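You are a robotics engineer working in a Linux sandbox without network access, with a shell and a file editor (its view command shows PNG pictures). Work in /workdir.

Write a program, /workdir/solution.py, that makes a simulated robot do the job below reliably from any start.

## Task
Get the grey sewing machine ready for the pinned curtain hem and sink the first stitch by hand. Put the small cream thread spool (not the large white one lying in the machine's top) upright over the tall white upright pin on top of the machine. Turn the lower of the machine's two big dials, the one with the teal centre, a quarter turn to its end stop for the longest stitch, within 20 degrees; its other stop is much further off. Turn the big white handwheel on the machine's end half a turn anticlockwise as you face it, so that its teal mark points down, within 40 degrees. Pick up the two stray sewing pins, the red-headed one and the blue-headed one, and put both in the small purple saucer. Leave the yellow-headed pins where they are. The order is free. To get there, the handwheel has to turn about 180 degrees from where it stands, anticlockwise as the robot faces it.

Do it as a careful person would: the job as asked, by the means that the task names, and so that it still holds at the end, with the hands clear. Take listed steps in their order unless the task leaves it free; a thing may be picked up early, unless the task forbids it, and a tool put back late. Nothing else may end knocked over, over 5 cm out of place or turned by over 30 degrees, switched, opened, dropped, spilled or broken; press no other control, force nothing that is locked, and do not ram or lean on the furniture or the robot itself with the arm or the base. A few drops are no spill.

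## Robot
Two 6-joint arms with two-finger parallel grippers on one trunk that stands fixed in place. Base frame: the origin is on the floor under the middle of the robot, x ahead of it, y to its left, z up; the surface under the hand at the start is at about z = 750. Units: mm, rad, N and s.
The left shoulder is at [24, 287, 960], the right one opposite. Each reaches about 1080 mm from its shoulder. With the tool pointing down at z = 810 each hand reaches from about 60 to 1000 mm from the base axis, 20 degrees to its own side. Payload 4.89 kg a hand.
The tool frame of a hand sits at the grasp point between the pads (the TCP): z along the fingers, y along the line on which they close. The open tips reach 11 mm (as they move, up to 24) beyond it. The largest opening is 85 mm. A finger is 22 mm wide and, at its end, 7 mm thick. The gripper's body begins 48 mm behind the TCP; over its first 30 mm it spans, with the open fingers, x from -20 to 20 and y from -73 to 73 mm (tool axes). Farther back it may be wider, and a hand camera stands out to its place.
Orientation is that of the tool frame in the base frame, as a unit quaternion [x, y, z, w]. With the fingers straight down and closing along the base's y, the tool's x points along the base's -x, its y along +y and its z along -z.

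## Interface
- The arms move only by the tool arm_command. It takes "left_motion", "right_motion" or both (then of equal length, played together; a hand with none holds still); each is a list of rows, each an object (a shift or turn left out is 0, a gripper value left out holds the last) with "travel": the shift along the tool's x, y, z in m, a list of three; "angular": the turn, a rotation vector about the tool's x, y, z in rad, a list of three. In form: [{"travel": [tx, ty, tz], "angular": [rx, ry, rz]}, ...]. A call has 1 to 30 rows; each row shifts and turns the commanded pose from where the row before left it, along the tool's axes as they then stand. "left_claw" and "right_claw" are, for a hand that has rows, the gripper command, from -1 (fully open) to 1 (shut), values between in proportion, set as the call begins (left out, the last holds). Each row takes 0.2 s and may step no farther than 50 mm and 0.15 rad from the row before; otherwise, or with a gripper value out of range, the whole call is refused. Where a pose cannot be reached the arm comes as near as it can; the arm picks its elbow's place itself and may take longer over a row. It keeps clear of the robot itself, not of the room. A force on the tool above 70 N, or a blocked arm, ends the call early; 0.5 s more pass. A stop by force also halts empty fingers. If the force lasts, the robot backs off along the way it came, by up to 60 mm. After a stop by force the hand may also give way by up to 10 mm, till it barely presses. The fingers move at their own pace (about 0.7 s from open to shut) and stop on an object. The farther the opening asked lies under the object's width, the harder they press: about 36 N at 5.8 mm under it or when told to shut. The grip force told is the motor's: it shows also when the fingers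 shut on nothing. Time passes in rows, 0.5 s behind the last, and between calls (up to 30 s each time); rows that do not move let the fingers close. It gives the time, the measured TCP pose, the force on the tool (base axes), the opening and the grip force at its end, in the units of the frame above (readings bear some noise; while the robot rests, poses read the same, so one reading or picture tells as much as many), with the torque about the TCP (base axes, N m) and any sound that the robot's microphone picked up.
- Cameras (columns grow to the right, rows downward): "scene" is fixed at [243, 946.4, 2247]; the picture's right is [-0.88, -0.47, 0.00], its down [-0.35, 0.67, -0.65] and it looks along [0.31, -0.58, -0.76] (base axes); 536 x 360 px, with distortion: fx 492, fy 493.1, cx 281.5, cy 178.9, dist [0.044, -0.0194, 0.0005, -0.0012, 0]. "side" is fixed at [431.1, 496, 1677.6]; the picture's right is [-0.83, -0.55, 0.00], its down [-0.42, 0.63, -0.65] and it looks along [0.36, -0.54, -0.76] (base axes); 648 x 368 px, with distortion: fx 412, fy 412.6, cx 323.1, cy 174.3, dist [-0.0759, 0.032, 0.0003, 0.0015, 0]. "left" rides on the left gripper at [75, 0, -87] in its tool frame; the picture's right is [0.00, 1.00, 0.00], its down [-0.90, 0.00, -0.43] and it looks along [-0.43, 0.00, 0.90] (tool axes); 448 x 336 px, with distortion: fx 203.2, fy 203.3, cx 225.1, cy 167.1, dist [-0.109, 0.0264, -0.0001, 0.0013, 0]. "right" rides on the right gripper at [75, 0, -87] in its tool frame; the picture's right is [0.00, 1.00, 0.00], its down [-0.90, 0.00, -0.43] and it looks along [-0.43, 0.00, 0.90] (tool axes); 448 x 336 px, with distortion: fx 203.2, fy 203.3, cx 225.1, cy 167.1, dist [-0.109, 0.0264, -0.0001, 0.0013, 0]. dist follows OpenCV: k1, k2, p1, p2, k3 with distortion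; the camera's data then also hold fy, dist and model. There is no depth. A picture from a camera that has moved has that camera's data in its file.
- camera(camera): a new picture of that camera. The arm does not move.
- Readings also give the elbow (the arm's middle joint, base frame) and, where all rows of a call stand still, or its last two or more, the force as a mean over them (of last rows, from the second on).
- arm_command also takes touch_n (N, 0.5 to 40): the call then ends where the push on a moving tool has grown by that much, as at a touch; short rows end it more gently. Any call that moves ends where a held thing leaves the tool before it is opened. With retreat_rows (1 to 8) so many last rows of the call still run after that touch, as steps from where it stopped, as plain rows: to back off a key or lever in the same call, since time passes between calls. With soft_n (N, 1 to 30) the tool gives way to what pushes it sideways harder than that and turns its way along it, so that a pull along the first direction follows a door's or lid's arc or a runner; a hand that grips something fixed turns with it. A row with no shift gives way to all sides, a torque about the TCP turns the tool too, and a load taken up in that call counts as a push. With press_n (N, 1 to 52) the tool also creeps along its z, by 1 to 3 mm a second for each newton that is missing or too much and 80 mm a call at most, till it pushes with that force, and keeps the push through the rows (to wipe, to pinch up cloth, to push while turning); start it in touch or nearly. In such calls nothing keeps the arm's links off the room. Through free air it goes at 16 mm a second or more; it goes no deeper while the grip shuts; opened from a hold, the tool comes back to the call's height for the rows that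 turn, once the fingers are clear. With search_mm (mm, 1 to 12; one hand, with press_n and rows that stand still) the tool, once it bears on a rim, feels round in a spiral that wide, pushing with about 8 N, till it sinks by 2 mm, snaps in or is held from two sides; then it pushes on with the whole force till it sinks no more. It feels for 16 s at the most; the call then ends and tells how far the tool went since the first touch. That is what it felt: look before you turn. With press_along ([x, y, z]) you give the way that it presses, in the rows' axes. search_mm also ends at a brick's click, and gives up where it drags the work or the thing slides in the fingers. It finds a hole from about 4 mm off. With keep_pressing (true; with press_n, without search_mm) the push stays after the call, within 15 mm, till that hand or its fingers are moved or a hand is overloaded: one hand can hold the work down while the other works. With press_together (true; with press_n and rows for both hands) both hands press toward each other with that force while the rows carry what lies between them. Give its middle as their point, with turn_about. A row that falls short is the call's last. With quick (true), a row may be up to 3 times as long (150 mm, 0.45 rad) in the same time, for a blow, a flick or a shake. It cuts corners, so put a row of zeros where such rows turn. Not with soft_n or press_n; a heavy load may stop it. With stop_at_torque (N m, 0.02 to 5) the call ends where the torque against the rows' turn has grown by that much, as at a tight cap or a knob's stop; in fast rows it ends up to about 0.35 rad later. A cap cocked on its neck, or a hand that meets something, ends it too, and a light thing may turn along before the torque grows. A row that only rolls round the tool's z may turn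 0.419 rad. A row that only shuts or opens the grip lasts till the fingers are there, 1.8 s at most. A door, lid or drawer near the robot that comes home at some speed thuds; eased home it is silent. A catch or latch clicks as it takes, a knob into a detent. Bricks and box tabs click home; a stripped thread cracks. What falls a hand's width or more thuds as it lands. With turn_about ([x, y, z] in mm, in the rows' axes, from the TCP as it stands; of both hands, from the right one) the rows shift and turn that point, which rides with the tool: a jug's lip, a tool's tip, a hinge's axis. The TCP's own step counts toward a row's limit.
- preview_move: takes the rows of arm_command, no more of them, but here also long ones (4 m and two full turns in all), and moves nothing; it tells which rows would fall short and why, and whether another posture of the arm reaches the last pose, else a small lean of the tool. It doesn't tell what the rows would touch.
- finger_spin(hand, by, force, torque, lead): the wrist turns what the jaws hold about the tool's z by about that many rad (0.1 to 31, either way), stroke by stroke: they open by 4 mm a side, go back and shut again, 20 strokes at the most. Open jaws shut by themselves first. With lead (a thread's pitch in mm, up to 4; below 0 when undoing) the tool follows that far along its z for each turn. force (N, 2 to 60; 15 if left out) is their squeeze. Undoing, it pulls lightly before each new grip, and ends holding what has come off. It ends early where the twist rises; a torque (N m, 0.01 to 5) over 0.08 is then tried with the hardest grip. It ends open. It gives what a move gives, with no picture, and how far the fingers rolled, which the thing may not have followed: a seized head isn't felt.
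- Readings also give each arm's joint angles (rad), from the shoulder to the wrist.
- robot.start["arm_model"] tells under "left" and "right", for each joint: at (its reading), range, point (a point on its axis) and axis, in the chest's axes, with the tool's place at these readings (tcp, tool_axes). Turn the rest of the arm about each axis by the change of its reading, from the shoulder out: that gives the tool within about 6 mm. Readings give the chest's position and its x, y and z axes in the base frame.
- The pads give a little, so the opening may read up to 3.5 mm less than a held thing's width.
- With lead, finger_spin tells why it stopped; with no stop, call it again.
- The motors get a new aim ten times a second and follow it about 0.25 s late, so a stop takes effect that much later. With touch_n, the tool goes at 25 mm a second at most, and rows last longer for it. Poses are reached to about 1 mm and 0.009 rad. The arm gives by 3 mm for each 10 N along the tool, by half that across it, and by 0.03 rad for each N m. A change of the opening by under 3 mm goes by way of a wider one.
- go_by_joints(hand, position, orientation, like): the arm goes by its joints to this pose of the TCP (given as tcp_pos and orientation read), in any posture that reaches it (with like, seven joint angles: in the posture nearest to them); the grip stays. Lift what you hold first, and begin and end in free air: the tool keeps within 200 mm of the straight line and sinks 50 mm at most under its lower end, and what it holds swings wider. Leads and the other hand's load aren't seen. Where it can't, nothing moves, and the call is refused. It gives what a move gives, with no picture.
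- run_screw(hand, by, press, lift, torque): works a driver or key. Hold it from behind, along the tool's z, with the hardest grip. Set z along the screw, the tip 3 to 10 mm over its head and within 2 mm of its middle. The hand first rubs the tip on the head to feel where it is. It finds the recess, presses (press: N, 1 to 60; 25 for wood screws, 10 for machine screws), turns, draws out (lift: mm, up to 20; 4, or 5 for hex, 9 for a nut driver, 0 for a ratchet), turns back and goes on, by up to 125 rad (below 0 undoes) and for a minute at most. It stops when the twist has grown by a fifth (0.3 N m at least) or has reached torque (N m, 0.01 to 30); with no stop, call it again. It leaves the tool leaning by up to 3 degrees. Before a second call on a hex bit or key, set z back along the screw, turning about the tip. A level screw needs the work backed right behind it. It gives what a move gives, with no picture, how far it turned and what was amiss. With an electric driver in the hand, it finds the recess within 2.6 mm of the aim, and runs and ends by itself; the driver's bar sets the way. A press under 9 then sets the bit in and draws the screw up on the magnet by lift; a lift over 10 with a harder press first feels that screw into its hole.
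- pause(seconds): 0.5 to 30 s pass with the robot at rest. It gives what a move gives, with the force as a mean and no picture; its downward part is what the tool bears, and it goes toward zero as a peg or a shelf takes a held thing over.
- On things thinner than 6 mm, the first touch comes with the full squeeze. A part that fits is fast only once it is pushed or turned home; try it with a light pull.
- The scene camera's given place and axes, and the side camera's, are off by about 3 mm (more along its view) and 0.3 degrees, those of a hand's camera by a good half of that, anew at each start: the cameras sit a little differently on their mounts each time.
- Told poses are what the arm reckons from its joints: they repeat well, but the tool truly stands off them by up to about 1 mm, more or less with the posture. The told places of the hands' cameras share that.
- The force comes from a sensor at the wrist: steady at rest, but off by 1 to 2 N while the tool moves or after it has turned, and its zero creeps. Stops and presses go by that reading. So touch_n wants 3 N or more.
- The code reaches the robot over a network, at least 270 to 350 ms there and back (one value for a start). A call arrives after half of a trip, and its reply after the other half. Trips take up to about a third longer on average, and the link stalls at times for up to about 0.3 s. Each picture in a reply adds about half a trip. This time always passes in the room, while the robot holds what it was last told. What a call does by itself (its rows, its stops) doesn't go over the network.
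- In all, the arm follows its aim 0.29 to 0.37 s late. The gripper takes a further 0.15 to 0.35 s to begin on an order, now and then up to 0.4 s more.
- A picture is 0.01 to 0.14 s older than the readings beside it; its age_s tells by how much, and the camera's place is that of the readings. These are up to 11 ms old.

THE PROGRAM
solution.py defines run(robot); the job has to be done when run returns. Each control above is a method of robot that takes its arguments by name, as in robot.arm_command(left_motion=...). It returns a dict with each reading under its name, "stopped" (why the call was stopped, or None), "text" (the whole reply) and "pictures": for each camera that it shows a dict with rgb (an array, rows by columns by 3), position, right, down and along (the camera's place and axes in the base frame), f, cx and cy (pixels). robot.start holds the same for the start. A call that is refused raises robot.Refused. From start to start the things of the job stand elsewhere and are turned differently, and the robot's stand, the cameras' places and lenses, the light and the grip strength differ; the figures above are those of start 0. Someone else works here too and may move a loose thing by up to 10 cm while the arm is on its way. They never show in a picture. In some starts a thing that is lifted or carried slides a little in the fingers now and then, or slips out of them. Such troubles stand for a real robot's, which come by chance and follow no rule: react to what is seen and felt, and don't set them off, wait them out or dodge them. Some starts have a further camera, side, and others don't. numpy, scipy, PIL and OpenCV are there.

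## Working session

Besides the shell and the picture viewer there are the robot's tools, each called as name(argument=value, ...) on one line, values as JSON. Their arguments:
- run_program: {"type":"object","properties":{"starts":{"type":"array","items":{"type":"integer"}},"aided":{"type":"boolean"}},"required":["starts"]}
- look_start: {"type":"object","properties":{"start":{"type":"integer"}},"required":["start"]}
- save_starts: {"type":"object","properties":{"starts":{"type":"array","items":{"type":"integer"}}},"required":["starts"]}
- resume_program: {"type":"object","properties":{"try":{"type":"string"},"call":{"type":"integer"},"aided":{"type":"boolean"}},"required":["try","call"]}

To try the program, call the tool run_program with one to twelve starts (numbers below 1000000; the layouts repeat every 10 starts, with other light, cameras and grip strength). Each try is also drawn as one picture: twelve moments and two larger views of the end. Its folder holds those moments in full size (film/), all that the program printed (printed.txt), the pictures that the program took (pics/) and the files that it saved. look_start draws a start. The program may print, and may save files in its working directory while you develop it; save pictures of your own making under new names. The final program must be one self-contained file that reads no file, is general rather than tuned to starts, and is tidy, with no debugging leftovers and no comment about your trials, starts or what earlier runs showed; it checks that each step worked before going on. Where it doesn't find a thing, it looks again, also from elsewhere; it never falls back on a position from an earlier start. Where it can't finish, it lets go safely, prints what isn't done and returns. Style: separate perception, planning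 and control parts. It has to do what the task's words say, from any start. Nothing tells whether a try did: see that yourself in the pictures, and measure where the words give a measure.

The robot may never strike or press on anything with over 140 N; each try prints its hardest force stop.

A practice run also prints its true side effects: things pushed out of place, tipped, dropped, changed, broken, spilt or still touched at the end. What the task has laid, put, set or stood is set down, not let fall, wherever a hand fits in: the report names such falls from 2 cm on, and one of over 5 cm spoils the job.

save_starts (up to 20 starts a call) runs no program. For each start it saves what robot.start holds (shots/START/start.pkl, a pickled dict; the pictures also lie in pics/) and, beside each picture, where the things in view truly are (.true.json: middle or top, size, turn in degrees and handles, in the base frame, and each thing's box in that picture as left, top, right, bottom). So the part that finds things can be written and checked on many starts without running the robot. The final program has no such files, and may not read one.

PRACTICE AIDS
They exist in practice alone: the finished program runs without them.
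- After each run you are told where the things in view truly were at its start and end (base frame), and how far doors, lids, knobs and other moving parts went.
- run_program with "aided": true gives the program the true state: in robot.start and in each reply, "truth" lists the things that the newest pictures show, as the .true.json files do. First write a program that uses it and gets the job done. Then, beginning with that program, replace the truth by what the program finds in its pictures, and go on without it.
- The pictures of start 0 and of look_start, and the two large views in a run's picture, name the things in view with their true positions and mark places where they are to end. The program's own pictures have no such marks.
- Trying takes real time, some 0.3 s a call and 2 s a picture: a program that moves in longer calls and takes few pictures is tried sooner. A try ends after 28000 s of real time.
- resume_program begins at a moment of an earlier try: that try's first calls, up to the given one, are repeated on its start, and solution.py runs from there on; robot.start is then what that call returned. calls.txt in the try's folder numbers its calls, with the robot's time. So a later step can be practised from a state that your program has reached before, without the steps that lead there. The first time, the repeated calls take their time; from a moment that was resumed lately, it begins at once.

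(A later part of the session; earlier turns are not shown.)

run_program(starts=[124,125,126,127,128,129,130,131,132,133,134,135])

```text
start 124: the program ran to its end; ended at 264 s after 120 calls; force stops 0; side effects: none; picture: runs/022_start124/film.png
truly, at the start (base frame, mm): thread spool middle [900.0, 200.0, 778.0], turned 48.0 degrees; upright spool pin top [822.0, -282.0, 1038.0], turned 170.0 degrees; stitch length dial middle [873.0, -191.0, 883.0], turned to 150.0 degrees (shut 0.0, open 240.0); handwheel middle [778.0, -239.0, 976.0], turned to 0.0 degrees (shut 0.0, open 360.0); small saucer middle [742.0, 144.0, 757.0], turned -125.0 degrees; monitor middle [585.0, -430.0, 962.0], turned 90.0 degrees; monitor power button middle [415.0, -395.0, 888.0], slid to -0.0 (shut 0.0, open 2.0)
truly, at the end (base frame, mm): thread spool middle [822.0, -282.0, 1066.0], turned -58.0 degrees; upright spool pin top [822.0, -282.0, 1038.0], turned 170.0 degrees; stitch length dial middle [873.0, -191.0, 883.0], turned to 239.5 degrees (shut 0.0, open 240.0); handwheel middle [778.0, -239.0, 976.0], turned to 181.2 degrees (shut 0.0, open 360.0); loose pin middle [745.0, 139.0, 755.0], turned 163.0 degrees; small saucer middle [742.0, 144.0, 757.0], turned -125.0 degrees; loose pin middle [747.0, 148.0, 755.0], turned 164.0 degrees; monitor middle [585.0, -430.0, 962.0], turned 90.0 degrees
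truly, parts that move: stitch length dial turns from 0 (shut) to 240 (open) degrees: 150 at the start, 150 to 239.5 on the way, 239.5 at the end; handwheel turns from 0 (shut) to 360 (open) degrees: 0 at the start, 0 to 181.2 on the way, 181.2 at the end; monitor power button slides from 0 (shut) to 2 (open) mm: -0 at the start, -0 to -0 on the way, -0 at the end; winder spindle turns from 0 (shut) to 360 (open) degrees: -0 at the start, -0 to -0 on the way, 0 at the end; stitch dial turns from 0 (shut) to 180 (open) degrees: 0 at the start, 0 to 0 on the way, 0 at the end; stitch width wheel turns from 0 (shut) to 100 (open) degrees: 50 at the start, 50 to 50 on the way, 50 at the end; power switch turns from -14 (shut) to 14 (open) degrees: 14 at the start, 14 to 14 on the way, 14 at the end; needle position wheel turns from 0 (shut) to 100 (open) degrees: 50 at the start, 50 to 50 on the way, 50 at the end
Working on the spool on its pin: the spool is not seen where it was
Done: the spool on its pin
Done: the stitch length dial at its stop
Done: the handwheel's mark pointing down
Done: both stray pins in the saucer

start 125: the program ran to its end; ended at 228 s after 100 calls; force stops 0; side effects: none; picture: runs/022_start125/film.png
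truly, at the start (base frame, mm): thread spool middle [876.0, 120.0, 778.0], turned 111.0 degrees; upright spool pin top [822.0, -282.0, 1038.0], turned 170.0 degrees; stitch length dial middle [873.0, -191.0, 883.0], turned to 150.0 degrees (shut 0.0, open 240.0); handwheel middle [778.0, -239.0, 976.0], turned to 0.0 degrees (shut 0.0, open 360.0); small saucer middle [704.0, -24.0, 757.0], turned 172.0 degrees; monitor middle [585.0, -430.0, 962.0], turned 90.0 degrees; monitor power button middle [415.0, -395.0, 888.0], slid to -0.0 (shut 0.0, open 2.0); winder spindle middle [829.0, -233.0, 1043.0], turned to -0.0 degrees (shut 0.0, open 360.0)
truly, at the end (base frame, mm): thread spool middle [822.0, -281.0, 1066.0], turned 5.0 degrees; upright spool pin top [822.0, -282.0, 1038.0], turned 170.0 degrees; stitch length dial middle [873.0, -191.0, 883.0], turned to 240.0 degrees (shut 0.0, open 240.0); handwheel middle [778.0, -239.0, 976.0], turned to 183.7 degrees (shut 0.0, open 360.0); loose pin middle [697.0, -25.0, 755.0], turned -29.0 degrees; small saucer middle [704.0, -24.0, 757.0], turned 172.0 degrees; loose pin middle [709.0, -21.0, 755.0], turned 149.0 degrees; monitor middle [585.0, -430.0, 962.0], turned 90.0 degrees
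truly, parts that move: stitch length dial turns from 0 (shut) to 240 (open) degrees: 150 at the start, 149.8 to 240 on the way, 240 at the end; handwheel turns from 0 (shut) to 360 (open) degrees: 0 at the start, -0.2 to 183.7 on the way, 183.7 at the end; monitor power button slides from 0 (shut) to 2 (open) mm: -0 at the start, -0 to -0 on the way, -0 at the end; winder spindle turns from 0 (shut) to 360 (open) degrees: -0 at the start, -0 to -0 on the way, -0 at the end; stitch dial turns from 0 (shut) to 180 (open) degrees: 0 at the start, 0 to 0 on the way, 0 at the end; stitch width wheel turns from 0 (shut) to 100 (open) degrees: 50 at the start, 50 to 50 on the way, 50 at the end; needle position wheel turns from 0 (shut) to 100 (open) degrees: 50 at the start, 50 to 50 on the way, 50 at the end; thread tension wheel turns from 0 (shut) to 100 (open) degrees: 50 at the start, 50 to 50 on the way, 50 at the end
Done: the spool on its pin
Done: the stitch length dial at its stop
Done: the handwheel's mark pointing down
Done: both stray pins in the saucer

start 126: the program ran to its end; ended at 214 s after 94 calls; force stops 0; side effects: none; picture: runs/022_start126/film.png
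truly, at the start (base frame, mm): thread spool middle [799.0, 120.0, 778.0], turned 153.0 degrees; upright spool pin top [822.0, -282.0, 1038.0], turned 170.0 degrees; stitch length dial middle [873.0, -191.0, 883.0], turned to 150.0 degrees (shut 0.0, open 240.0); handwheel middle [778.0, -239.0, 976.0], turned to 0.0 degrees (shut 0.0, open 360.0); small saucer middle [710.0, -33.0, 757.0], turned 14.0 degrees; monitor middle [585.0, -430.0, 962.0], turned 90.0 degrees; monitor power button middle [415.0, -395.0, 888.0], slid to -0.0 (shut 0.0, open 2.0); winder spindle middle [828.0, -234.0, 1043.0], turned to -0.0 degrees (shut 0.0, open 360.0); stitch width wheel middle [871.0, -236.0, 1022.0], turned to 50.0 degrees (shut 0.0, open 100.0)
truly, at the end (base frame, mm): thread spool middle [822.0, -282.0, 1066.0], turned 48.0 degrees; upright spool pin top [822.0, -282.0, 1038.0], turned 170.0 degrees; stitch length dial middle [873.0, -191.0, 883.0], turned to 239.8 degrees (shut 0.0, open 240.0); handwheel middle [778.0, -239.0, 976.0], turned to 183.7 degrees (shut 0.0, open 360.0); loose pin middle [711.0, -38.0, 755.0], turned 151.0 degrees; small saucer middle [710.0, -33.0, 757.0], turned 14.0 degrees; loose pin middle [716.0, -31.0, 755.0], turned 152.0 degrees; monitor middle [585.0, -430.0, 962.0], turned 90.0 degrees; monitor power button middle [415.0, -395.0, 888.0], slid to -0.0 (shut 0.0, open 2.0)
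truly, parts that move: stitch length dial turns from 0 (shut) to 240 (open) degrees: 150 at the start, 150 to 240 on the way, 239.8 at the end; handwheel turns from 0 (shut) to 360 (open) degrees: 0 at the start, 0 to 183.7 on the way, 183.7 at the end; monitor power button slides from 0 (shut) to 2 (open) mm: -0 at the start, -0 to -0 on the way, -0 at the end; winder spindle turns from 0 (shut) to 360 (open) degrees: -0 at the start, -0 to -0 on the way, -0 at the end; stitch width wheel turns from 0 (shut) to 100 (open) degrees: 50 at the start, 50 to 50 on the way, 50 at the end; stitch dial turns from 0 (shut) to 180 (open) degrees: 0 at the start, 0 to 0 on the way, 0 at the end; needle position wheel turns from 0 (shut) to 100 (open) degrees: 50 at the start, 50 to 50 on the way, 50 at the end; thread tension wheel turns from 0 (shut) to 100 (open) degrees: 50 at the start, 50 to 50 on the way, 50 at the end
Done: the spool on its pin
Done: the stitch length dial at its stop
Done: the handwheel's mark pointing down
Done: both stray pins in the saucer

start 127: the program ran to its end; ended at 221 s after 99 calls; force stops 0; side effects: none; picture: runs/022_start127/film.png
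truly, at the start (base frame, mm): thread spool middle [859.0, 66.0, 778.0], turned -145.0 degrees; upright spool pin top [872.0, -282.0, 1038.0], turned 170.0 degrees; stitch length dial middle [923.0, -191.0, 883.0], turned to 150.0 degrees (shut 0.0, open 240.0); handwheel middle [828.0, -239.0, 976.0], turned to 0.0 degrees (shut 0.0, open 360.0); small saucer middle [948.0, 118.0, 757.0], turned 62.0 degrees; monitor middle [635.0, -430.0, 962.0], turned 90.0 degrees; monitor power button middle [465.0, -395.0, 888.0], slid to -0.0 (shut 0.0, open 2.0); winder spindle middle [878.0, -234.0, 1043.0], turned to -0.0 degrees (shut 0.0, open 360.0)
truly, at the end (base frame, mm): thread spool middle [872.0, -282.0, 1066.0], turned 126.0 degrees; upright spool pin top [872.0, -282.0, 1038.0], turned 170.0 degrees; stitch length dial middle [923.0, -191.0, 883.0], turned to 239.8 degrees (shut 0.0, open 240.0); handwheel middle [828.0, -239.0, 976.0], turned to 184.9 degrees (shut 0.0, open 360.0); loose pin middle [952.0, 113.0, 755.0], turned 166.0 degrees; small saucer middle [948.0, 118.0, 757.0], turned 62.0 degrees; loose pin middle [954.0, 122.0, 755.0], turned 166.0 degrees
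truly, parts that move: stitch length dial turns from 0 (shut) to 240 (open) degrees: 150 at the start, 150 to 239.8 on the way, 239.8 at the end; handwheel turns from 0 (shut) to 360 (open) degrees: 0 at the start, 0 to 184.9 on the way, 184.9 at the end; monitor power button slides from 0 (shut) to 2 (open) mm: -0 at the start, -0 to -0 on the way, -0 at the end; winder spindle turns from 0 (shut) to 360 (open) degrees: -0 at the start, -0 to -0 on the way, 0 at the end; stitch dial turns from 0 (shut) to 180 (open) degrees: 0 at the start, 0 to 0 on the way, -0 at the end; stitch width wheel turns from 0 (shut) to 100 (open) degrees: 50 at the start, 50 to 50 on the way, 50 at the end; needle position wheel turns from 0 (shut) to 100 (open) degrees: 50 at the start, 50 to 50 on the way, 50 at the end; thread tension wheel turns from 0 (shut) to 100 (open) degrees: 50 at the start, 50 to 50 on the way, 50 at the end
Done: the spool on its pin
Done: the stitch length dial at its stop
Done: the handwheel's mark pointing down
Done: both stray pins in the saucer

start 128: the program ran to its end; ended at 216 s after 93 calls; force stops 0; side effects: none; picture: runs/022_start128/film.png
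truly, at the start (base frame, mm): thread spool middle [831.0, -44.0, 778.0], turned -77.0 degrees; upright spool pin top [772.0, -332.0, 1038.0], turned 170.0 degrees; stitch length dial middle [823.0, -241.0, 883.0], turned to 150.0 degrees (shut 0.0, open 240.0); handwheel middle [728.0, -289.0, 976.0], turned to 0.0 degrees (shut 0.0, open 360.0); small saucer middle [745.0, 46.0, 757.0], turned -84.0 degrees
truly, at the end (base frame, mm): thread spool middle [772.0, -332.0, 1066.0], turned -112.0 degrees; upright spool pin top [772.0, -332.0, 1038.0], turned 170.0 degrees; stitch length dial middle [823.0, -241.0, 883.0], turned to 239.8 degrees (shut 0.0, open 240.0); handwheel middle [728.0, -289.0, 976.0], turned to 189.4 degrees (shut 0.0, open 360.0); loose pin middle [752.0, 49.0, 755.0], turned 165.0 degrees; small saucer middle [745.0, 46.0, 757.0], turned -84.0 degrees; loose pin middle [749.0, 41.0, 755.0], turned 166.0 degrees; monitor middle [535.0, -480.0, 962.0], turned 90.0 degrees
truly, parts that move: stitch length dial turns from 0 (shut) to 240 (open) degrees: 150 at the start, 150 to 239.9 on the way, 239.8 at the end; handwheel turns from 0 (shut) to 360 (open) degrees: 0 at the start, 0 to 189.4 on the way, 189.4 at the end; winder spindle turns from 0 (shut) to 360 (open) degrees: -0 at the start, -0 to -0 on the way, 0 at the end; stitch dial turns from 0 (shut) to 180 (open) degrees: 0 at the start, 0 to 0 on the way, 0 at the end; stitch width wheel turns from 0 (shut) to 100 (open) degrees: 50 at the start, 50 to 50 on the way, 50 at the end; needle position wheel turns from 0 (shut) to 100 (open) degrees: 50 at the start, 50 to 50 on the way, 50 at the end; thread tension wheel turns from 0 (shut) to 100 (open) degrees: 50 at the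 start, 50 to 50 on the way, 50 at the end; remote button one slides from 0 (shut) to 2 (open) mm: -0 at the start, -0 to -0 on the way, -0 at the end
Done: the spool on its pin
Done: the stitch length dial at its stop
Done: the handwheel's mark pointing down
Done: both stray pins in the saucer

start 129: the program ran to its end; ended at 211 s after 95 calls; force stops 0; side effects: none; picture: runs/022_start129/film.png
truly, at the start (base frame, mm): thread spool middle [716.0, 179.0, 778.0], turned 138.0 degrees; upright spool pin top [822.0, -332.0, 1038.0], turned 170.0 degrees; stitch length dial middle [873.0, -241.0, 883.0], turned to 150.0 degrees (shut 0.0, open 240.0); handwheel middle [778.0, -289.0, 976.0], turned to 0.0 degrees (shut 0.0, open 360.0); small saucer middle [921.0, 132.0, 757.0], turned -158.0 degrees; monitor middle [585.0, -480.0, 962.0], turned 90.0 degrees
truly, at the end (base frame, mm): thread spool middle [822.0, -332.0, 1066.0], turned 32.0 degrees; upright spool pin top [822.0, -332.0, 1038.0], turned 170.0 degrees; stitch length dial middle [873.0, -241.0, 883.0], turned to 239.5 degrees (shut 0.0, open 240.0); handwheel middle [778.0, -289.0, 976.0], turned to 180.2 degrees (shut 0.0, open 360.0); loose pin middle [924.0, 127.0, 755.0], turned 164.0 degrees; small saucer middle [921.0, 132.0, 757.0], turned -158.0 degrees; loose pin middle [928.0, 136.0, 755.0], turned 166.0 degrees
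truly, parts that move: stitch length dial turns from 0 (shut) to 240 (open) degrees: 150 at the start, 150 to 239.6 on the way, 239.5 at the end; handwheel turns from 0 (shut) to 360 (open) degrees: 0 at the start, 0 to 180.2 on the way, 180.2 at the end; winder spindle turns from 0 (shut) to 360 (open) degrees: -0 at the start, -0 to -0 on the way, -0 at the end; stitch dial turns from 0 (shut) to 180 (open) degrees: 0 at the start, 0 to 0 on the way, 0 at the end; stitch width wheel turns from 0 (shut) to 100 (open) degrees: 50 at the start, 50 to 50 on the way, 50 at the end; power switch turns from -14 (shut) to 14 (open) degrees: 14 at the start, 14 to 14 on the way, 14 at the end; needle position wheel turns from 0 (shut) to 100 (open) degrees: 50 at the start, 50 to 50 on the way, 50 at the end; speed slider slides from 0 (shut) to 44 (open) mm: 22 at the start, 22 to 22 on the way, 22 at the end
Done: the spool on its pin
Done: the stitch length dial at its stop
Done: the handwheel's mark pointing down
Done: both stray pins in the saucer

start 130: the program ran to its end; ended at 218 s after 97 calls; force stops 0; side effects: none; picture: runs/022_start130/film.png
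truly, at the start (base frame, mm): thread spool middle [826.0, 1.0, 778.0], turned 138.0 degrees; upright spool pin top [822.0, -282.0, 1038.0], turned 170.0 degrees; stitch length dial middle [873.0, -191.0, 883.0], turned to 150.0 degrees (shut 0.0, open 240.0); handwheel middle [778.0, -239.0, 976.0], turned to 0.0 degrees (shut 0.0, open 360.0); small saucer middle [727.0, 45.0, 757.0], turned 98.0 degrees; monitor middle [585.0, -430.0, 962.0], turned 90.0 degrees; monitor power button middle [415.0, -395.0, 888.0], slid to -0.0 (shut 0.0, open 2.0); winder spindle middle [828.0, -234.0, 1043.0], turned to -0.0 degrees (shut 0.0, open 360.0)
truly, at the end (base frame, mm): thread spool middle [822.0, -282.0, 1066.0], turned 58.0 degrees; upright spool pin top [822.0, -282.0, 1038.0], turned 170.0 degrees; stitch length dial middle [873.0, -191.0, 883.0], turned to 239.9 degrees (shut 0.0, open 240.0); handwheel middle [778.0, -239.0, 976.0], turned to 189.8 degrees (shut 0.0, open 360.0); loose pin middle [734.0, 48.0, 755.0], turned 164.0 degrees; small saucer middle [727.0, 45.0, 757.0], turned 98.0 degrees; loose pin middle [731.0, 40.0, 755.0], turned 165.0 degrees; monitor middle [585.0, -430.0, 962.0], turned 90.0 degrees; monitor power button middle [415.0, -395.0, 888.0], slid to -0.0 (shut 0.0, open 2.0)
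truly, parts that move: stitch length dial turns from 0 (shut) to 240 (open) degrees: 150 at the start, 150 to 239.9 on the way, 239.9 at the end; handwheel turns from 0 (shut) to 360 (open) degrees: 0 at the start, 0 to 189.8 on the way, 189.8 at the end; monitor power button slides from 0 (shut) to 2 (open) mm: -0 at the start, -0 to -0 on the way, -0 at the end; winder spindle turns from 0 (shut) to 360 (open) degrees: -0 at the start, -0 to -0 on the way, -0 at the end; stitch dial turns from 0 (shut) to 180 (open) degrees: 0 at the start, 0 to 0 on the way, 0 at the end; stitch width wheel turns from 0 (shut) to 100 (open) degrees: 50 at the start, 50 to 50 on the way, 50 at the end; power switch turns from -14 (shut) to 14 (open) degrees: 14 at the start, 14 to 14 on the way, 14 at the end; needle position wheel turns from 0 (shut) to 100 (open) degrees: 50 at the start, 50 to 50 on the way, 50 at the end
Done: the spool on its pin
Done: the stitch length dial at its stop
Done: the handwheel's mark pointing down
Done: both stray pins in the saucer

start 131: the program ran to its end; ended at 204 s after 92 calls; force stops 0; side effects: none; picture: runs/022_start131/film.png
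truly, at the start (base frame, mm): thread spool middle [681.0, 14.0, 778.0], turned 91.0 degrees; upright spool pin top [722.0, -382.0, 1038.0], turned 170.0 degrees; stitch length dial middle [773.0, -291.0, 883.0], turned to 150.0 degrees (shut 0.0, open 240.0); handwheel middle [678.0, -339.0, 976.0], turned to 0.0 degrees (shut 0.0, open 360.0); small saucer middle [598.0, 104.0, 757.0], turned 163.0 degrees; winder spindle middle [728.0, -334.0, 1043.0], turned to -0.0 degrees (shut 0.0, open 360.0); monitor middle [485.0, -530.0, 962.0], turned 90.0 degrees; stitch width wheel middle [771.0, -336.0, 1022.0], turned to 50.0 degrees (shut 0.0, open 100.0); stitch dial middle [765.0, -290.0, 978.0], turned to 0.0 degrees (shut 0.0, open 180.0); large thread spool middle [812.0, -402.0, 1037.0], turned -100.0 degrees; monitor power button middle [315.0, -495.0, 888.0], slid to -0.0 (shut 0.0, open 2.0)
truly, at the end (base frame, mm): thread spool middle [722.0, -382.0, 1066.0], turned -11.0 degrees; upright spool pin top [722.0, -382.0, 1038.0], turned 170.0 degrees; stitch length dial middle [773.0, -291.0, 883.0], turned to 238.8 degrees (shut 0.0, open 240.0); handwheel middle [678.0, -339.0, 976.0], turned to 185.2 degrees (shut 0.0, open 360.0); loose pin middle [604.0, 107.0, 755.0], turned 165.0 degrees; small saucer middle [598.0, 104.0, 757.0], turned 163.0 degrees; loose pin middle [602.0, 99.0, 755.0], turned 165.0 degrees; monitor middle [485.0, -530.0, 962.0], turned 90.0 degrees
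truly, parts that move: stitch length dial turns from 0 (shut) to 240 (open) degrees: 150 at the start, 150 to 239.6 on the way, 238.8 at the end; handwheel turns from 0 (shut) to 360 (open) degrees: 0 at the start, -0.2 to 185.2 on the way, 185.2 at the end; winder spindle turns from 0 (shut) to 360 (open) degrees: -0 at the start, -0 to -0 on the way, 0 at the end; stitch width wheel turns from 0 (shut) to 100 (open) degrees: 50 at the start, 50 to 50 on the way, 50 at the end; stitch dial turns from 0 (shut) to 180 (open) degrees: 0 at the start, 0 to 0 on the way, -0 at the end; monitor power button slides from 0 (shut) to 2 (open) mm: -0 at the start, -0 to -0 on the way, -0 at the end; needle position wheel turns from 0 (shut) to 100 (open) degrees: 50 at the start, 50 to 50 on the way, 50 at the end; speed slider slides from 0 (shut) to 44 (open) mm: 22 at the start, 22 to 22 on the way, 22 at the end
Done: the spool on its pin
Done: the stitch length dial at its stop
Done: the handwheel's mark pointing down
Done: both stray pins in the saucer

start 132: the program ran to its end; ended at 222 s after 100 calls; force stops 0; side effects: none; picture: runs/022_start132/film.png
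truly, at the start (base frame, mm): thread spool middle [851.0, 134.0, 778.0], turned -130.0 degrees; upright spool pin top [772.0, -332.0, 1038.0], turned 170.0 degrees; stitch length dial middle [823.0, -241.0, 883.0], turned to 150.0 degrees (shut 0.0, open 240.0); handwheel middle [728.0, -289.0, 976.0], turned to 0.0 degrees (shut 0.0, open 360.0); small saucer middle [942.0, 225.0, 757.0], turned 69.0 degrees; monitor middle [535.0, -480.0, 962.0], turned 90.0 degrees; winder spindle middle [778.0, -284.0, 1043.0], turned to -0.0 degrees (shut 0.0, open 360.0)
truly, at the end (base frame, mm): thread spool middle [772.0, -333.0, 1066.0], turned 145.0 degrees; upright spool pin top [772.0, -332.0, 1038.0], turned 170.0 degrees; stitch length dial middle [823.0, -241.0, 883.0], turned to 239.9 degrees (shut 0.0, open 240.0); handwheel middle [728.0, -289.0, 976.0], turned to 183.8 degrees (shut 0.0, open 360.0); loose pin middle [947.0, 230.0, 755.0], turned 179.0 degrees; small saucer middle [942.0, 225.0, 757.0], turned 69.0 degrees; loose pin middle [948.0, 221.0, 755.0], turned -180.0 degrees; monitor middle [535.0, -480.0, 962.0], turned 90.0 degrees
truly, parts that move: stitch length dial turns from 0 (shut) to 240 (open) degrees: 150 at the start, 150 to 239.9 on the way, 239.9 at the end; handwheel turns from 0 (shut) to 360 (open) degrees: 0 at the start, -0.1 to 183.8 on the way, 183.8 at the end; winder spindle turns from 0 (shut) to 360 (open) degrees: -0 at the start, -0 to -0 on the way, -0 at the end; stitch dial turns from 0 (shut) to 180 (open) degrees: 0 at the start, 0 to 0 on the way, 0 at the end; stitch width wheel turns from 0 (shut) to 100 (open) degrees: 50 at the start, 50 to 50 on the way, 50 at the end; needle position wheel turns from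 0 (shut) to 100 (open) degrees: 50 at the start, 50 to 50 on the way, 50 at the end; thread tension wheel turns from 0 (shut) to 100 (open) degrees: 50 at the start, 50 to 50 on the way, 50 at the end; remote button one slides from 0 (shut) to 2 (open) mm: -0 at the start, -0 to -0 on the way, -0 at the end
Done: the spool on its pin
Done: the stitch length dial at its stop
Done: the handwheel's mark pointing down
Done: both stray pins in the saucer

start 133: the program ran to its end; ended at 204 s after 91 calls; force stops 0; side effects: none; picture: runs/022_start133/film.png
truly, at the start (base frame, mm): thread spool middle [850.0, -10.0, 778.0], turned -89.0 degrees; upright spool pin top [822.0, -282.0, 1038.0], turned 170.0 degrees; stitch length dial middle [873.0, -191.0, 883.0], turned to 150.0 degrees (shut 0.0, open 240.0); handwheel middle [778.0, -239.0, 976.0], turned to 0.0 degrees (shut 0.0, open 360.0); small saucer middle [771.0, 67.0, 757.0], turned -150.0 degrees; monitor middle [585.0, -430.0, 962.0], turned 90.0 degrees; monitor power button middle [415.0, -395.0, 888.0], slid to -0.0 (shut 0.0, open 2.0)
truly, at the end (base frame, mm): thread spool middle [822.0, -282.0, 1066.0], turned -129.0 degrees; upright spool pin top [822.0, -282.0, 1038.0], turned 170.0 degrees; stitch length dial middle [873.0, -191.0, 883.0], turned to 238.8 degrees (shut 0.0, open 240.0); handwheel middle [778.0, -239.0, 976.0], turned to 182.9 degrees (shut 0.0, open 360.0); loose pin middle [777.0, 70.0, 755.0], turned 165.0 degrees; small saucer middle [771.0, 67.0, 757.0], turned -150.0 degrees; loose pin middle [774.0, 63.0, 755.0], turned 168.0 degrees; monitor middle [585.0, -430.0, 962.0], turned 90.0 degrees; monitor power button middle [415.0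, -395.0, 888.0], slid to -0.0 (shut 0.0, open 2.0)
truly, parts that move: stitch length dial turns from 0 (shut) to 240 (open) degrees: 150 at the start, 150 to 239.3 on the way, 238.8 at the end; handwheel turns from 0 (shut) to 360 (open) degrees: 0 at the start, 0 to 182.9 on the way, 182.9 at the end; monitor power button slides from 0 (shut) to 2 (open) mm: -0 at the start, -0 to -0 on the way, -0 at the end; winder spindle turns from 0 (shut) to 360 (open) degrees: -0 at the start, -0 to -0 on the way, 0 at the end; stitch dial turns from 0 (shut) to 180 (open) degrees: 0 at the start, 0 to 0 on the way, -0 at the end; stitch width wheel turns from 0 (shut) to 100 (open) degrees: 50 at the start, 50 to 50 on the way, 50 at the end; power switch turns from -14 (shut) to 14 (open) degrees: 14 at the start, 14 to 14 on the way, 14 at the end; needle position wheel turns from 0 (shut) to 100 (open) degrees: 50 at the start, 50 to 50 on the way, 50 at the end
Done: the spool on its pin
Done: the stitch length dial at its stop
Done: the handwheel's mark pointing down
Done: both stray pins in the saucer

start 134: the program ran to its end; ended at 225 s after 107 calls; force stops 0; side effects: none; picture: runs/022_start134/film.png
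truly, at the start (base frame, mm): thread spool middle [900.0, 200.0, 778.0], turned 48.0 degrees; upright spool pin top [822.0, -282.0, 1038.0], turned 170.0 degrees; stitch length dial middle [873.0, -191.0, 883.0], turned to 150.0 degrees (shut 0.0, open 240.0); handwheel middle [778.0, -239.0, 976.0], turned to 0.0 degrees (shut 0.0, open 360.0); small saucer middle [742.0, 144.0, 757.0], turned -125.0 degrees
truly, at the end (base frame, mm): thread spool middle [821.0, -282.0, 1066.0], turned -62.0 degrees; upright spool pin top [822.0, -282.0, 1038.0], turned 170.0 degrees; stitch length dial middle [873.0, -191.0, 883.0], turned to 239.7 degrees (shut 0.0, open 240.0); handwheel middle [778.0, -239.0, 976.0], turned to 184.8 degrees (shut 0.0, open 360.0); loose pin middle [745.0, 138.0, 755.0], turned 163.0 degrees; small saucer middle [742.0, 144.0, 757.0], turned -125.0 degrees; loose pin middle [748.0, 148.0, 755.0], turned 163.0 degrees; monitor middle [585.0, -430.0, 962.0], turned 90.0 degrees
truly, parts that move: stitch length dial turns from 0 (shut) to 240 (open) degrees: 150 at the start, 149.8 to 239.7 on the way, 239.7 at the end; handwheel turns from 0 (shut) to 360 (open) degrees: 0 at the start, 0 to 184.8 on the way, 184.8 at the end; monitor power button slides from 0 (shut) to 2 (open) mm: -0 at the start, -0 to -0 on the way, -0 at the end; winder spindle turns from 0 (shut) to 360 (open) degrees: -0 at the start, -0 to -0 on the way, 0 at the end; stitch dial turns from 0 (shut) to 180 (open) degrees: 0 at the start, 0 to 0 on the way, 0 at the end; stitch width wheel turns from 0 (shut) to 100 (open) degrees: 50 at the start, 50 to 50 on the way, 50 at the end; needle position wheel turns from 0 (shut) to 100 (open) degrees: 50 at the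 start, 50 to 50 on the way, 50 at the end; thread tension wheel turns from 0 (shut) to 100 (open) degrees: 50 at the start, 50 to 50 on the way, 50 at the end
Done: the spool on its pin
Done: the stitch length dial at its stop
Done: the handwheel's mark pointing down
Done: both stray pins in the saucer

start 135: the program ran to its end; ended at 240 s after 109 calls; force stops 0; side effects: none; picture: runs/022_start135/film.png
truly, at the start (base frame, mm): thread spool middle [876.0, 120.0, 778.0], turned 111.0 degrees; upright spool pin top [822.0, -282.0, 1038.0], turned 170.0 degrees; stitch length dial middle [873.0, -191.0, 883.0], turned to 150.0 degrees (shut 0.0, open 240.0); handwheel middle [778.0, -239.0, 976.0], turned to 0.0 degrees (shut 0.0, open 360.0); small saucer middle [704.0, -24.0, 757.0], turned 172.0 degrees
truly, at the end (base frame, mm): thread spool middle [822.0, -283.0, 1066.0], turned 21.0 degrees; upright spool pin top [822.0, -282.0, 1038.0], turned 170.0 degrees; stitch length dial middle [873.0, -191.0, 883.0], turned to 240.0 degrees (shut 0.0, open 240.0); handwheel middle [778.0, -239.0, 976.0], turned to 187.3 degrees (shut 0.0, open 360.0); loose pin middle [702.0, -17.0, 755.0], turned -30.0 degrees; small saucer middle [704.0, -24.0, 757.0], turned 172.0 degrees; loose pin middle [705.0, -29.0, 755.0], turned 150.0 degrees; monitor middle [585.0, -430.0, 962.0], turned 90.0 degrees; monitor power button middle [415.0, -395.0, 888.0], slid to -0.0 (shut 0.0, open 2.0)
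truly, parts that move: stitch length dial turns from 0 (shut) to 240 (open) degrees: 150 at the start, 150 to 240 on the way, 240 at the end; handwheel turns from 0 (shut) to 360 (open) degrees: 0 at the start, 0 to 187.3 on the way, 187.3 at the end; monitor power button slides from 0 (shut) to 2 (open) mm: -0 at the start, -0 to -0 on the way, -0 at the end; stitch dial turns from 0 (shut) to 180 (open) degrees: 0 at the start, 0 to 0 on the way, 0 at the end; stitch width wheel turns from 0 (shut) to 100 (open) degrees: 50 at the start, 50 to 50 on the way, 50 at the end; needle position wheel turns from 0 (shut) to 100 (open) degrees: 50 at the start, 50 to 50 on the way, 50 at the end; thread tension wheel turns from 0 (shut) to 100 (open) degrees: 50 at the start, 50 to 50 on the way, 50 at the end; reverse lever slides from 0 (shut) to 13 (open) mm: -0 at the start, -0 to -0 on the way, -0 at the end
Working on both stray pins in the saucer: the fingers missed the red pin
Done: the spool on its pin
Done: the stitch length dial at its stop
Done: the handwheel's mark pointing down
Done: both stray pins in the saucer
```

```bash
cd /workdir; grep -n "PRINT Working" -B14 -A8 runs/022_start124/log.txt | cut -c1-190; echo; grep -n "PRINT Working" -B16 -A22 runs/022_start135/log.txt | cut -c1-190
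```

```text
18-     spool  [[900.45, 201.65, 778.0], [0.0, 0.0, 1.0]]
19-     saucer  [[742.34, 146.18, 750.0]]
20-     red pin  [[864.94, 140.2, 752.0], [-0.24, -0.97, -0.0]]
21-     blue pin  [[834.92, 246.65, 752.0], [-0.12, -0.99, -0.0]]
22-8 19.8 fetch.use.park L 25 {'claw': -1.0} [312.8, 296.7, 1313.7] F [0.5, -0.2, 0.3] T [0.03, 0.06, -0.01] w 85.2 0.0  
23-9 26.8 fetch.seek.inspect.see.go R 30 {'claw': -1.0} [849.0, 141.6, 907.9] F [-0.9, 0.4, 1.2] T [-0.11, -0.06, 0.02] w 85.2 0.1  
24-10 27.9 fetch.seek.inspect.see.go R 1 {'claw': -1.0} [847.2, 161.6, 881.0] F [0.1, 1.0, 0.4] T [-0.17, 0.06, 0.04] w 85.2 0.1  
25-# fetch.seek.inspect.see 11 
26-     find_mount  [73.89, -1.91, -87.98]
27-     spool  [[899.16, 201.94, 778.0], [0.0, 0.0, 1.0]]
28-12 30.3 fetch.take.go R 4 {'claw': -0.65} [864.8, 173.2, 846.7] F [-0.3, 1.0, 0.7] T [-0.2, 0.03, -0.01] w 70.3 0.1  
29-# fetch.take.last_look 13 
30-     spool  None
31-     spool  None
32:PRINT Working on the spool on its pin: the spool is not seen where it was
33-14 33.3 fetch.seek.inspect.see.go R 4 {'claw': -1.0} [845.3, 162.8, 880.2] F [-0.2, 1.3, 0.1] T [-0.2, 0.03, 0.01] w 85.2 0.1  
34-# fetch.seek.inspect.see 15 
35-     find_mount  [73.84, -1.89, -87.97]
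36-     spool  None
37-     spool  [[895.16, 287.85, 778.0], [0.0, 0.0, 1.0]]
38-16 35.4 fetch.seek.inspect.see.go R 3 {'claw': -1.0} [828.9, 231.7, 865.2] F [0.3, 0.5, 0.0] T [-0.1, 0.06, 0.05] w 85.2 0.2  
39-# fetch.seek.inspect.see 17 
40-     spool  [[895.93, 289.11, 778.0], [0.0, 0.0, 1.0]]

83-     find_pin_in_saucer red None
84-     find_pin_in_saucer blue None
85-54 144.5 take.study.seek.inspect.see.go L 10 {'claw': -1.0} [825.2, 258.7, 813.9] F [0.1, -1.2, 0.6] T [0.15, -0.01, -0.02] w 85.2 0.0  
86-# take.study.seek.inspect.see 55 
87-     red pin  [[821.92, 260.48, 752.0], [-0.98, 0.19, -0.0]]
88-# take.study 56 
89-57 148.4 take.go L 1 {'claw': 0.29} [825.6, 260.5, 811.3] F [0.1, -0.6, -0.1] T [0.07, -0.01, -0.02] w 30.0 0.1  
90-# take.last_look 58 
91-     red pin  [[821.77, 260.78, 752.0], [-0.98, 0.17, -0.0]]
92-59 150.5 take.grip L 1 {'claw': 0.76} [826.4, 260.8, 811.4] F [0.0, -0.7, 0.2] T [0.06, -0.02, -0.01] w 9.9 0.1  
93-60 152.9 take.touch_down.feel L 7 {'touch_n': 4} [825.5, 259.7, 780.9] F [0.3, 0.0, -0.2] T [-0.01, 0.04, 0.01] w 9.9 0.1  
94-61 155.9 take.touch_down.feel L 11 {'touch_n': 3} [825.3, 259.5, 773.1] F [-0.2, -0.3, 0.2] T [0.05, -0.04, 0.0] w 9.9 0.1 STOP 10 (left hand): the force on the tool changed by as much as
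95-62 157.1 take.line L 1  [825.3, 259.6, 773.2] F [0.1, -0.5, 0.2] T [0.09, 0.03, 0.0] w 9.9 0.0  
96-63 158.7 take.grip L 1 {'claw': 1.0} [825.3, 259.5, 773.1] F [0.2, -0.3, -0.2] T [0.05, 0.01, 0.0] w 0.0 28.6  
97-64 160.6 take.let_go.grip L 1 {'claw': 0.76} [825.3, 259.5, 773.2] F [0.3, -0.2, -0.3] T [0.04, 0.04, 0.0] w 9.9 0.0  
98-65 162.0 take.let_go.line L 2  [825.9, 260.6, 810.6] F [0.4, 0.3, -0.4] T [-0.03, 0.05, -0.01] w 9.9 0.1  
99:PRINT Working on both stray pins in the saucer: the fingers missed the red pin
100-66 165.0 missing.seek.inspect.see.go L 10 {'claw': -1.0} [705.0, -24.6, 812.0] F [-0.5, 0.9, -1.3] T [-0.13, -0.06, 0.0] w 84.9 0.1  
101-# missing.seek.inspect.see 67 
102-     saucer  [[702.63, -23.73, 750.0]]
103-# missing 68 
104-     find_pin_in_saucer red None
105-     find_pin_in_saucer blue None
106-69 168.5 take.study.seek.inspect.see.go L 7 {'claw': -1.0} [780.4, 169.3, 812.1] F [-0.3, -0.4, -0.7] T [0.06, -0.07, 0.02] w 84.9 0.1  
107-# take.study.seek.inspect.see 70 
108-     blue pin  [[778.09, 169.5, 752.0], [-0.79, 0.62, -0.0]]
109-# take.study 71 
110-72 175.3 take.go L 23 {'claw': 0.29} [775.4, 171.6, 810.0] F [5.5, -4.0, 2.7] T [0.59, 0.85, -0.06] w 30.3 0.0  
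111-# take.last_look 73 
112-     blue pin  [[779.16, 169.36, 752.0], [-0.8, 0.6, -0.0]]
113-74 177.4 take.grip L 1 {'claw': 0.76} [775.2, 171.4, 809.9] F [5.7, -4.0, 2.6] T [0.59, 0.89, -0.06] w 10.5 0.0  
114-75 179.6 take.touch_down.feel L 6 {'touch_n': 4} [775.6, 171.8, 780.0] F [-0.8, 0.0, 0.1] T [0.02, -0.13, 0.02] w 10.5 0.1  
115-76 182.4 take.touch_down.feel L 10 {'touch_n': 3} [775.4, 171.7, 773.1] F [-0.2, 0.4, 0.2] T [-0.06, -0.02, 0.0] w 10.5 0.0 STOP 10 (left hand): the force on the tool changed by as much 
116-77 183.6 take.line L 1  [775.5, 171.7, 773.1] F [-0.1, 0.3, 0.1] T [-0.05, 0.0, 0.01] w 10.5 0.1  
117-78 185.2 take.grip L 1 {'claw': 1.0} [775.5, 171.7, 773.3] F [0.1, 0.1, 0.4] T [-0.01, 0.02, -0.01] w 3.6 31.1  
118-79 186.9 take.line L 4  [775.0, 172.4, 810.4] F [0.1, 0.5, -0.8] T [-0.08, 0.02, -0.03] w 3.6 31.5  
119-80 193.0 lay_in_saucer.go L 25  [696.5, -25.1, 812.7] F [-5.8, 4.7, -3.1] T [-0.64, -0.85, 0.09] w 3.6 31.8  
120-# lay_in_saucer 81 
121-     saucer  [[702.48, -23.2, 750.0]]
```

```bash
cd /workdir; sed -n 121,175p runs/022_start135/log.txt | cut -c1-170; cd tmp; OMP_NUM_THREADS=1 python3 e9.py '022_*' | cut -c1-170
```

```text
     saucer  [[702.48, -23.2, 750.0]]
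82 195.7 lay_in_saucer.feel L 6 {'touch_n': 3} [694.7, -22.7, 787.2] F [-0.8, -0.2, 0.6] T [0.01, -0.13, 0.01] w 3.6 31.7  
83 197.3 lay_in_saucer.let_go.grip L 1 {'claw': 0.74} [694.8, -22.7, 787.3] F [-0.4, 0.0, 0.3] T [-0.01, -0.07, 0.0] w 10.8 0.0  
84 198.6 lay_in_saucer.let_go.line L 2  [696.5, -25.4, 812.4] F [-0.7, 0.7, -0.1] T [-0.12, -0.12, 0.0] w 10.8 0.1  
85 200.7 missing.seek.inspect.see.go L 2 {'claw': -1.0} [704.3, -24.5, 811.5] F [-0.3, 0.6, -0.7] T [-0.1, -0.07, 0.0] w 85.2 0.0  
# missing.seek.inspect.see 86 
     saucer  [[702.87, -23.26, 750.0]]
# missing 87 
     find_pin_in_saucer red None
     find_pin_in_saucer blue [[688.37, -19.64, 756.0], [0.87, -0.5, -0.0]]
88 204.7 take.study.seek.inspect.see.go L 10 {'claw': -1.0} [824.2, 261.0, 813.3] F [0.5, -0.5, 0.4] T [0.08, 0.06, -0.01] w 85.2 0.0  
# take.study.seek.inspect.see 89 
     red pin  None
     red pin  [[780.27, 220.93, 752.0], [-0.97, 0.24, -0.0]]
90 206.7 take.study.seek.inspect.see.go L 2 {'claw': -1.0} [782.6, 219.4, 813.3] F [-0.3, -0.4, 0.2] T [0.05, -0.04, 0.0] w 85.2 0.0  
# take.study.seek.inspect.see 91 
     red pin  [[780.27, 219.77, 752.0], [-0.97, 0.24, -0.0]]
# take.study 92 
93 209.6 take.go L 1 {'claw': 0.29} [784.3, 218.7, 810.8] F [-0.1, -0.4, 0.1] T [0.05, -0.02, -0.01] w 29.7 0.1  
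# take.last_look 94 
     red pin  [[780.56, 219.28, 752.0], [-0.96, 0.28, -0.0]]
95 211.7 take.grip L 1 {'claw': 0.76} [784.3, 218.7, 810.8] F [0.0, -0.4, 0.2] T [0.06, -0.02, -0.01] w 9.3 0.0  
96 214.1 take.touch_down.feel L 7 {'touch_n': 4} [784.4, 218.8, 780.5] F [-0.1, 0.2, 0.2] T [-0.02, -0.02, 0.02] w 9.3 0.1  
97 217.2 take.touch_down.feel L 11 {'touch_n': 3} [784.4, 218.9, 773.3] F [-0.1, -0.3, 0.5] T [0.06, 0.01, 0.01] w 9.3 0.1 STOP 11 (left hand): the force on the tool chan
98 218.4 take.line L 1  [784.4, 218.9, 773.3] F [-0.2, -0.2, 0.4] T [0.03, -0.02, 0.01] w 9.3 0.1  
99 220.1 take.grip L 1 {'claw': 1.0} [784.3, 218.8, 773.4] F [0.5, -0.4, -0.3] T [0.07, 0.08, 0.0] w 3.6 31.3  
100 221.8 take.line L 4  [784.4, 218.8, 810.6] F [0.3, 0.2, -1.1] T [-0.01, 0.02, -0.02] w 3.6 31.6  
101 224.4 lay_in_saucer.go L 8  [715.9, -24.5, 812.3] F [-0.1, 0.7, -1.6] T [-0.08, -0.03, 0.01] w 3.6 31.4  
# lay_in_saucer 102 
     saucer  [[702.95, -22.82, 750.0]]
103 227.2 lay_in_saucer.feel L 6 {'touch_n': 3} [718.7, -26.6, 786.9] F [-0.1, -0.7, 0.5] T [0.12, -0.02, 0.03] w 3.6 31.4  
104 229.2 lay_in_saucer.let_go.grip L 1 {'claw': 0.74} [718.8, -26.6, 787.0] F [-0.2, -1.1, 0.3] T [0.16, -0.03, 0.02] w 10.8 0.1  
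105 230.6 lay_in_saucer.let_go.line L 2  [715.9, -25.0, 812.4] F [-0.5, -0.8, -0.6] T [0.1, -0.08, 0.0] w 10.8 0.1  
106 232.4 missing.seek.inspect.see.go L 1 {'claw': -1.0} [704.6, -24.0, 811.3] F [-0.1, -0.7, 0.5] T [0.11, -0.02, 0.01] w 85.2 0.0  
# missing.seek.inspect.see 107 
     saucer  [[702.92, -22.92, 750.0]]
# missing 108 
     find_pin_in_saucer red [[716.84, -25.62, 756.0], [-0.87, 0.5, -0.0]]
     find_pin_in_saucer blue [[688.37, -19.23, 756.0], [0.87, -0.5, -0.0]]
109 239.7 park L 26 {'claw': -1.0} [310.4, 296.2, 1313.6] F [1.9, -2.7, 1.2] T [0.4, 0.31, -0.03] w 85.2 0.1  
PRINT Done: the spool on its pin
PRINT Done: the stitch length dial at its stop
PRINT Done: the handwheel's mark pointing down
PRINT Done: both stray pins in the saucer
022_135/58 tilt   0 head [ 3.6  0.6 21.2] skew   1 low -1.1 rise -0.1 w 0.0
25
```

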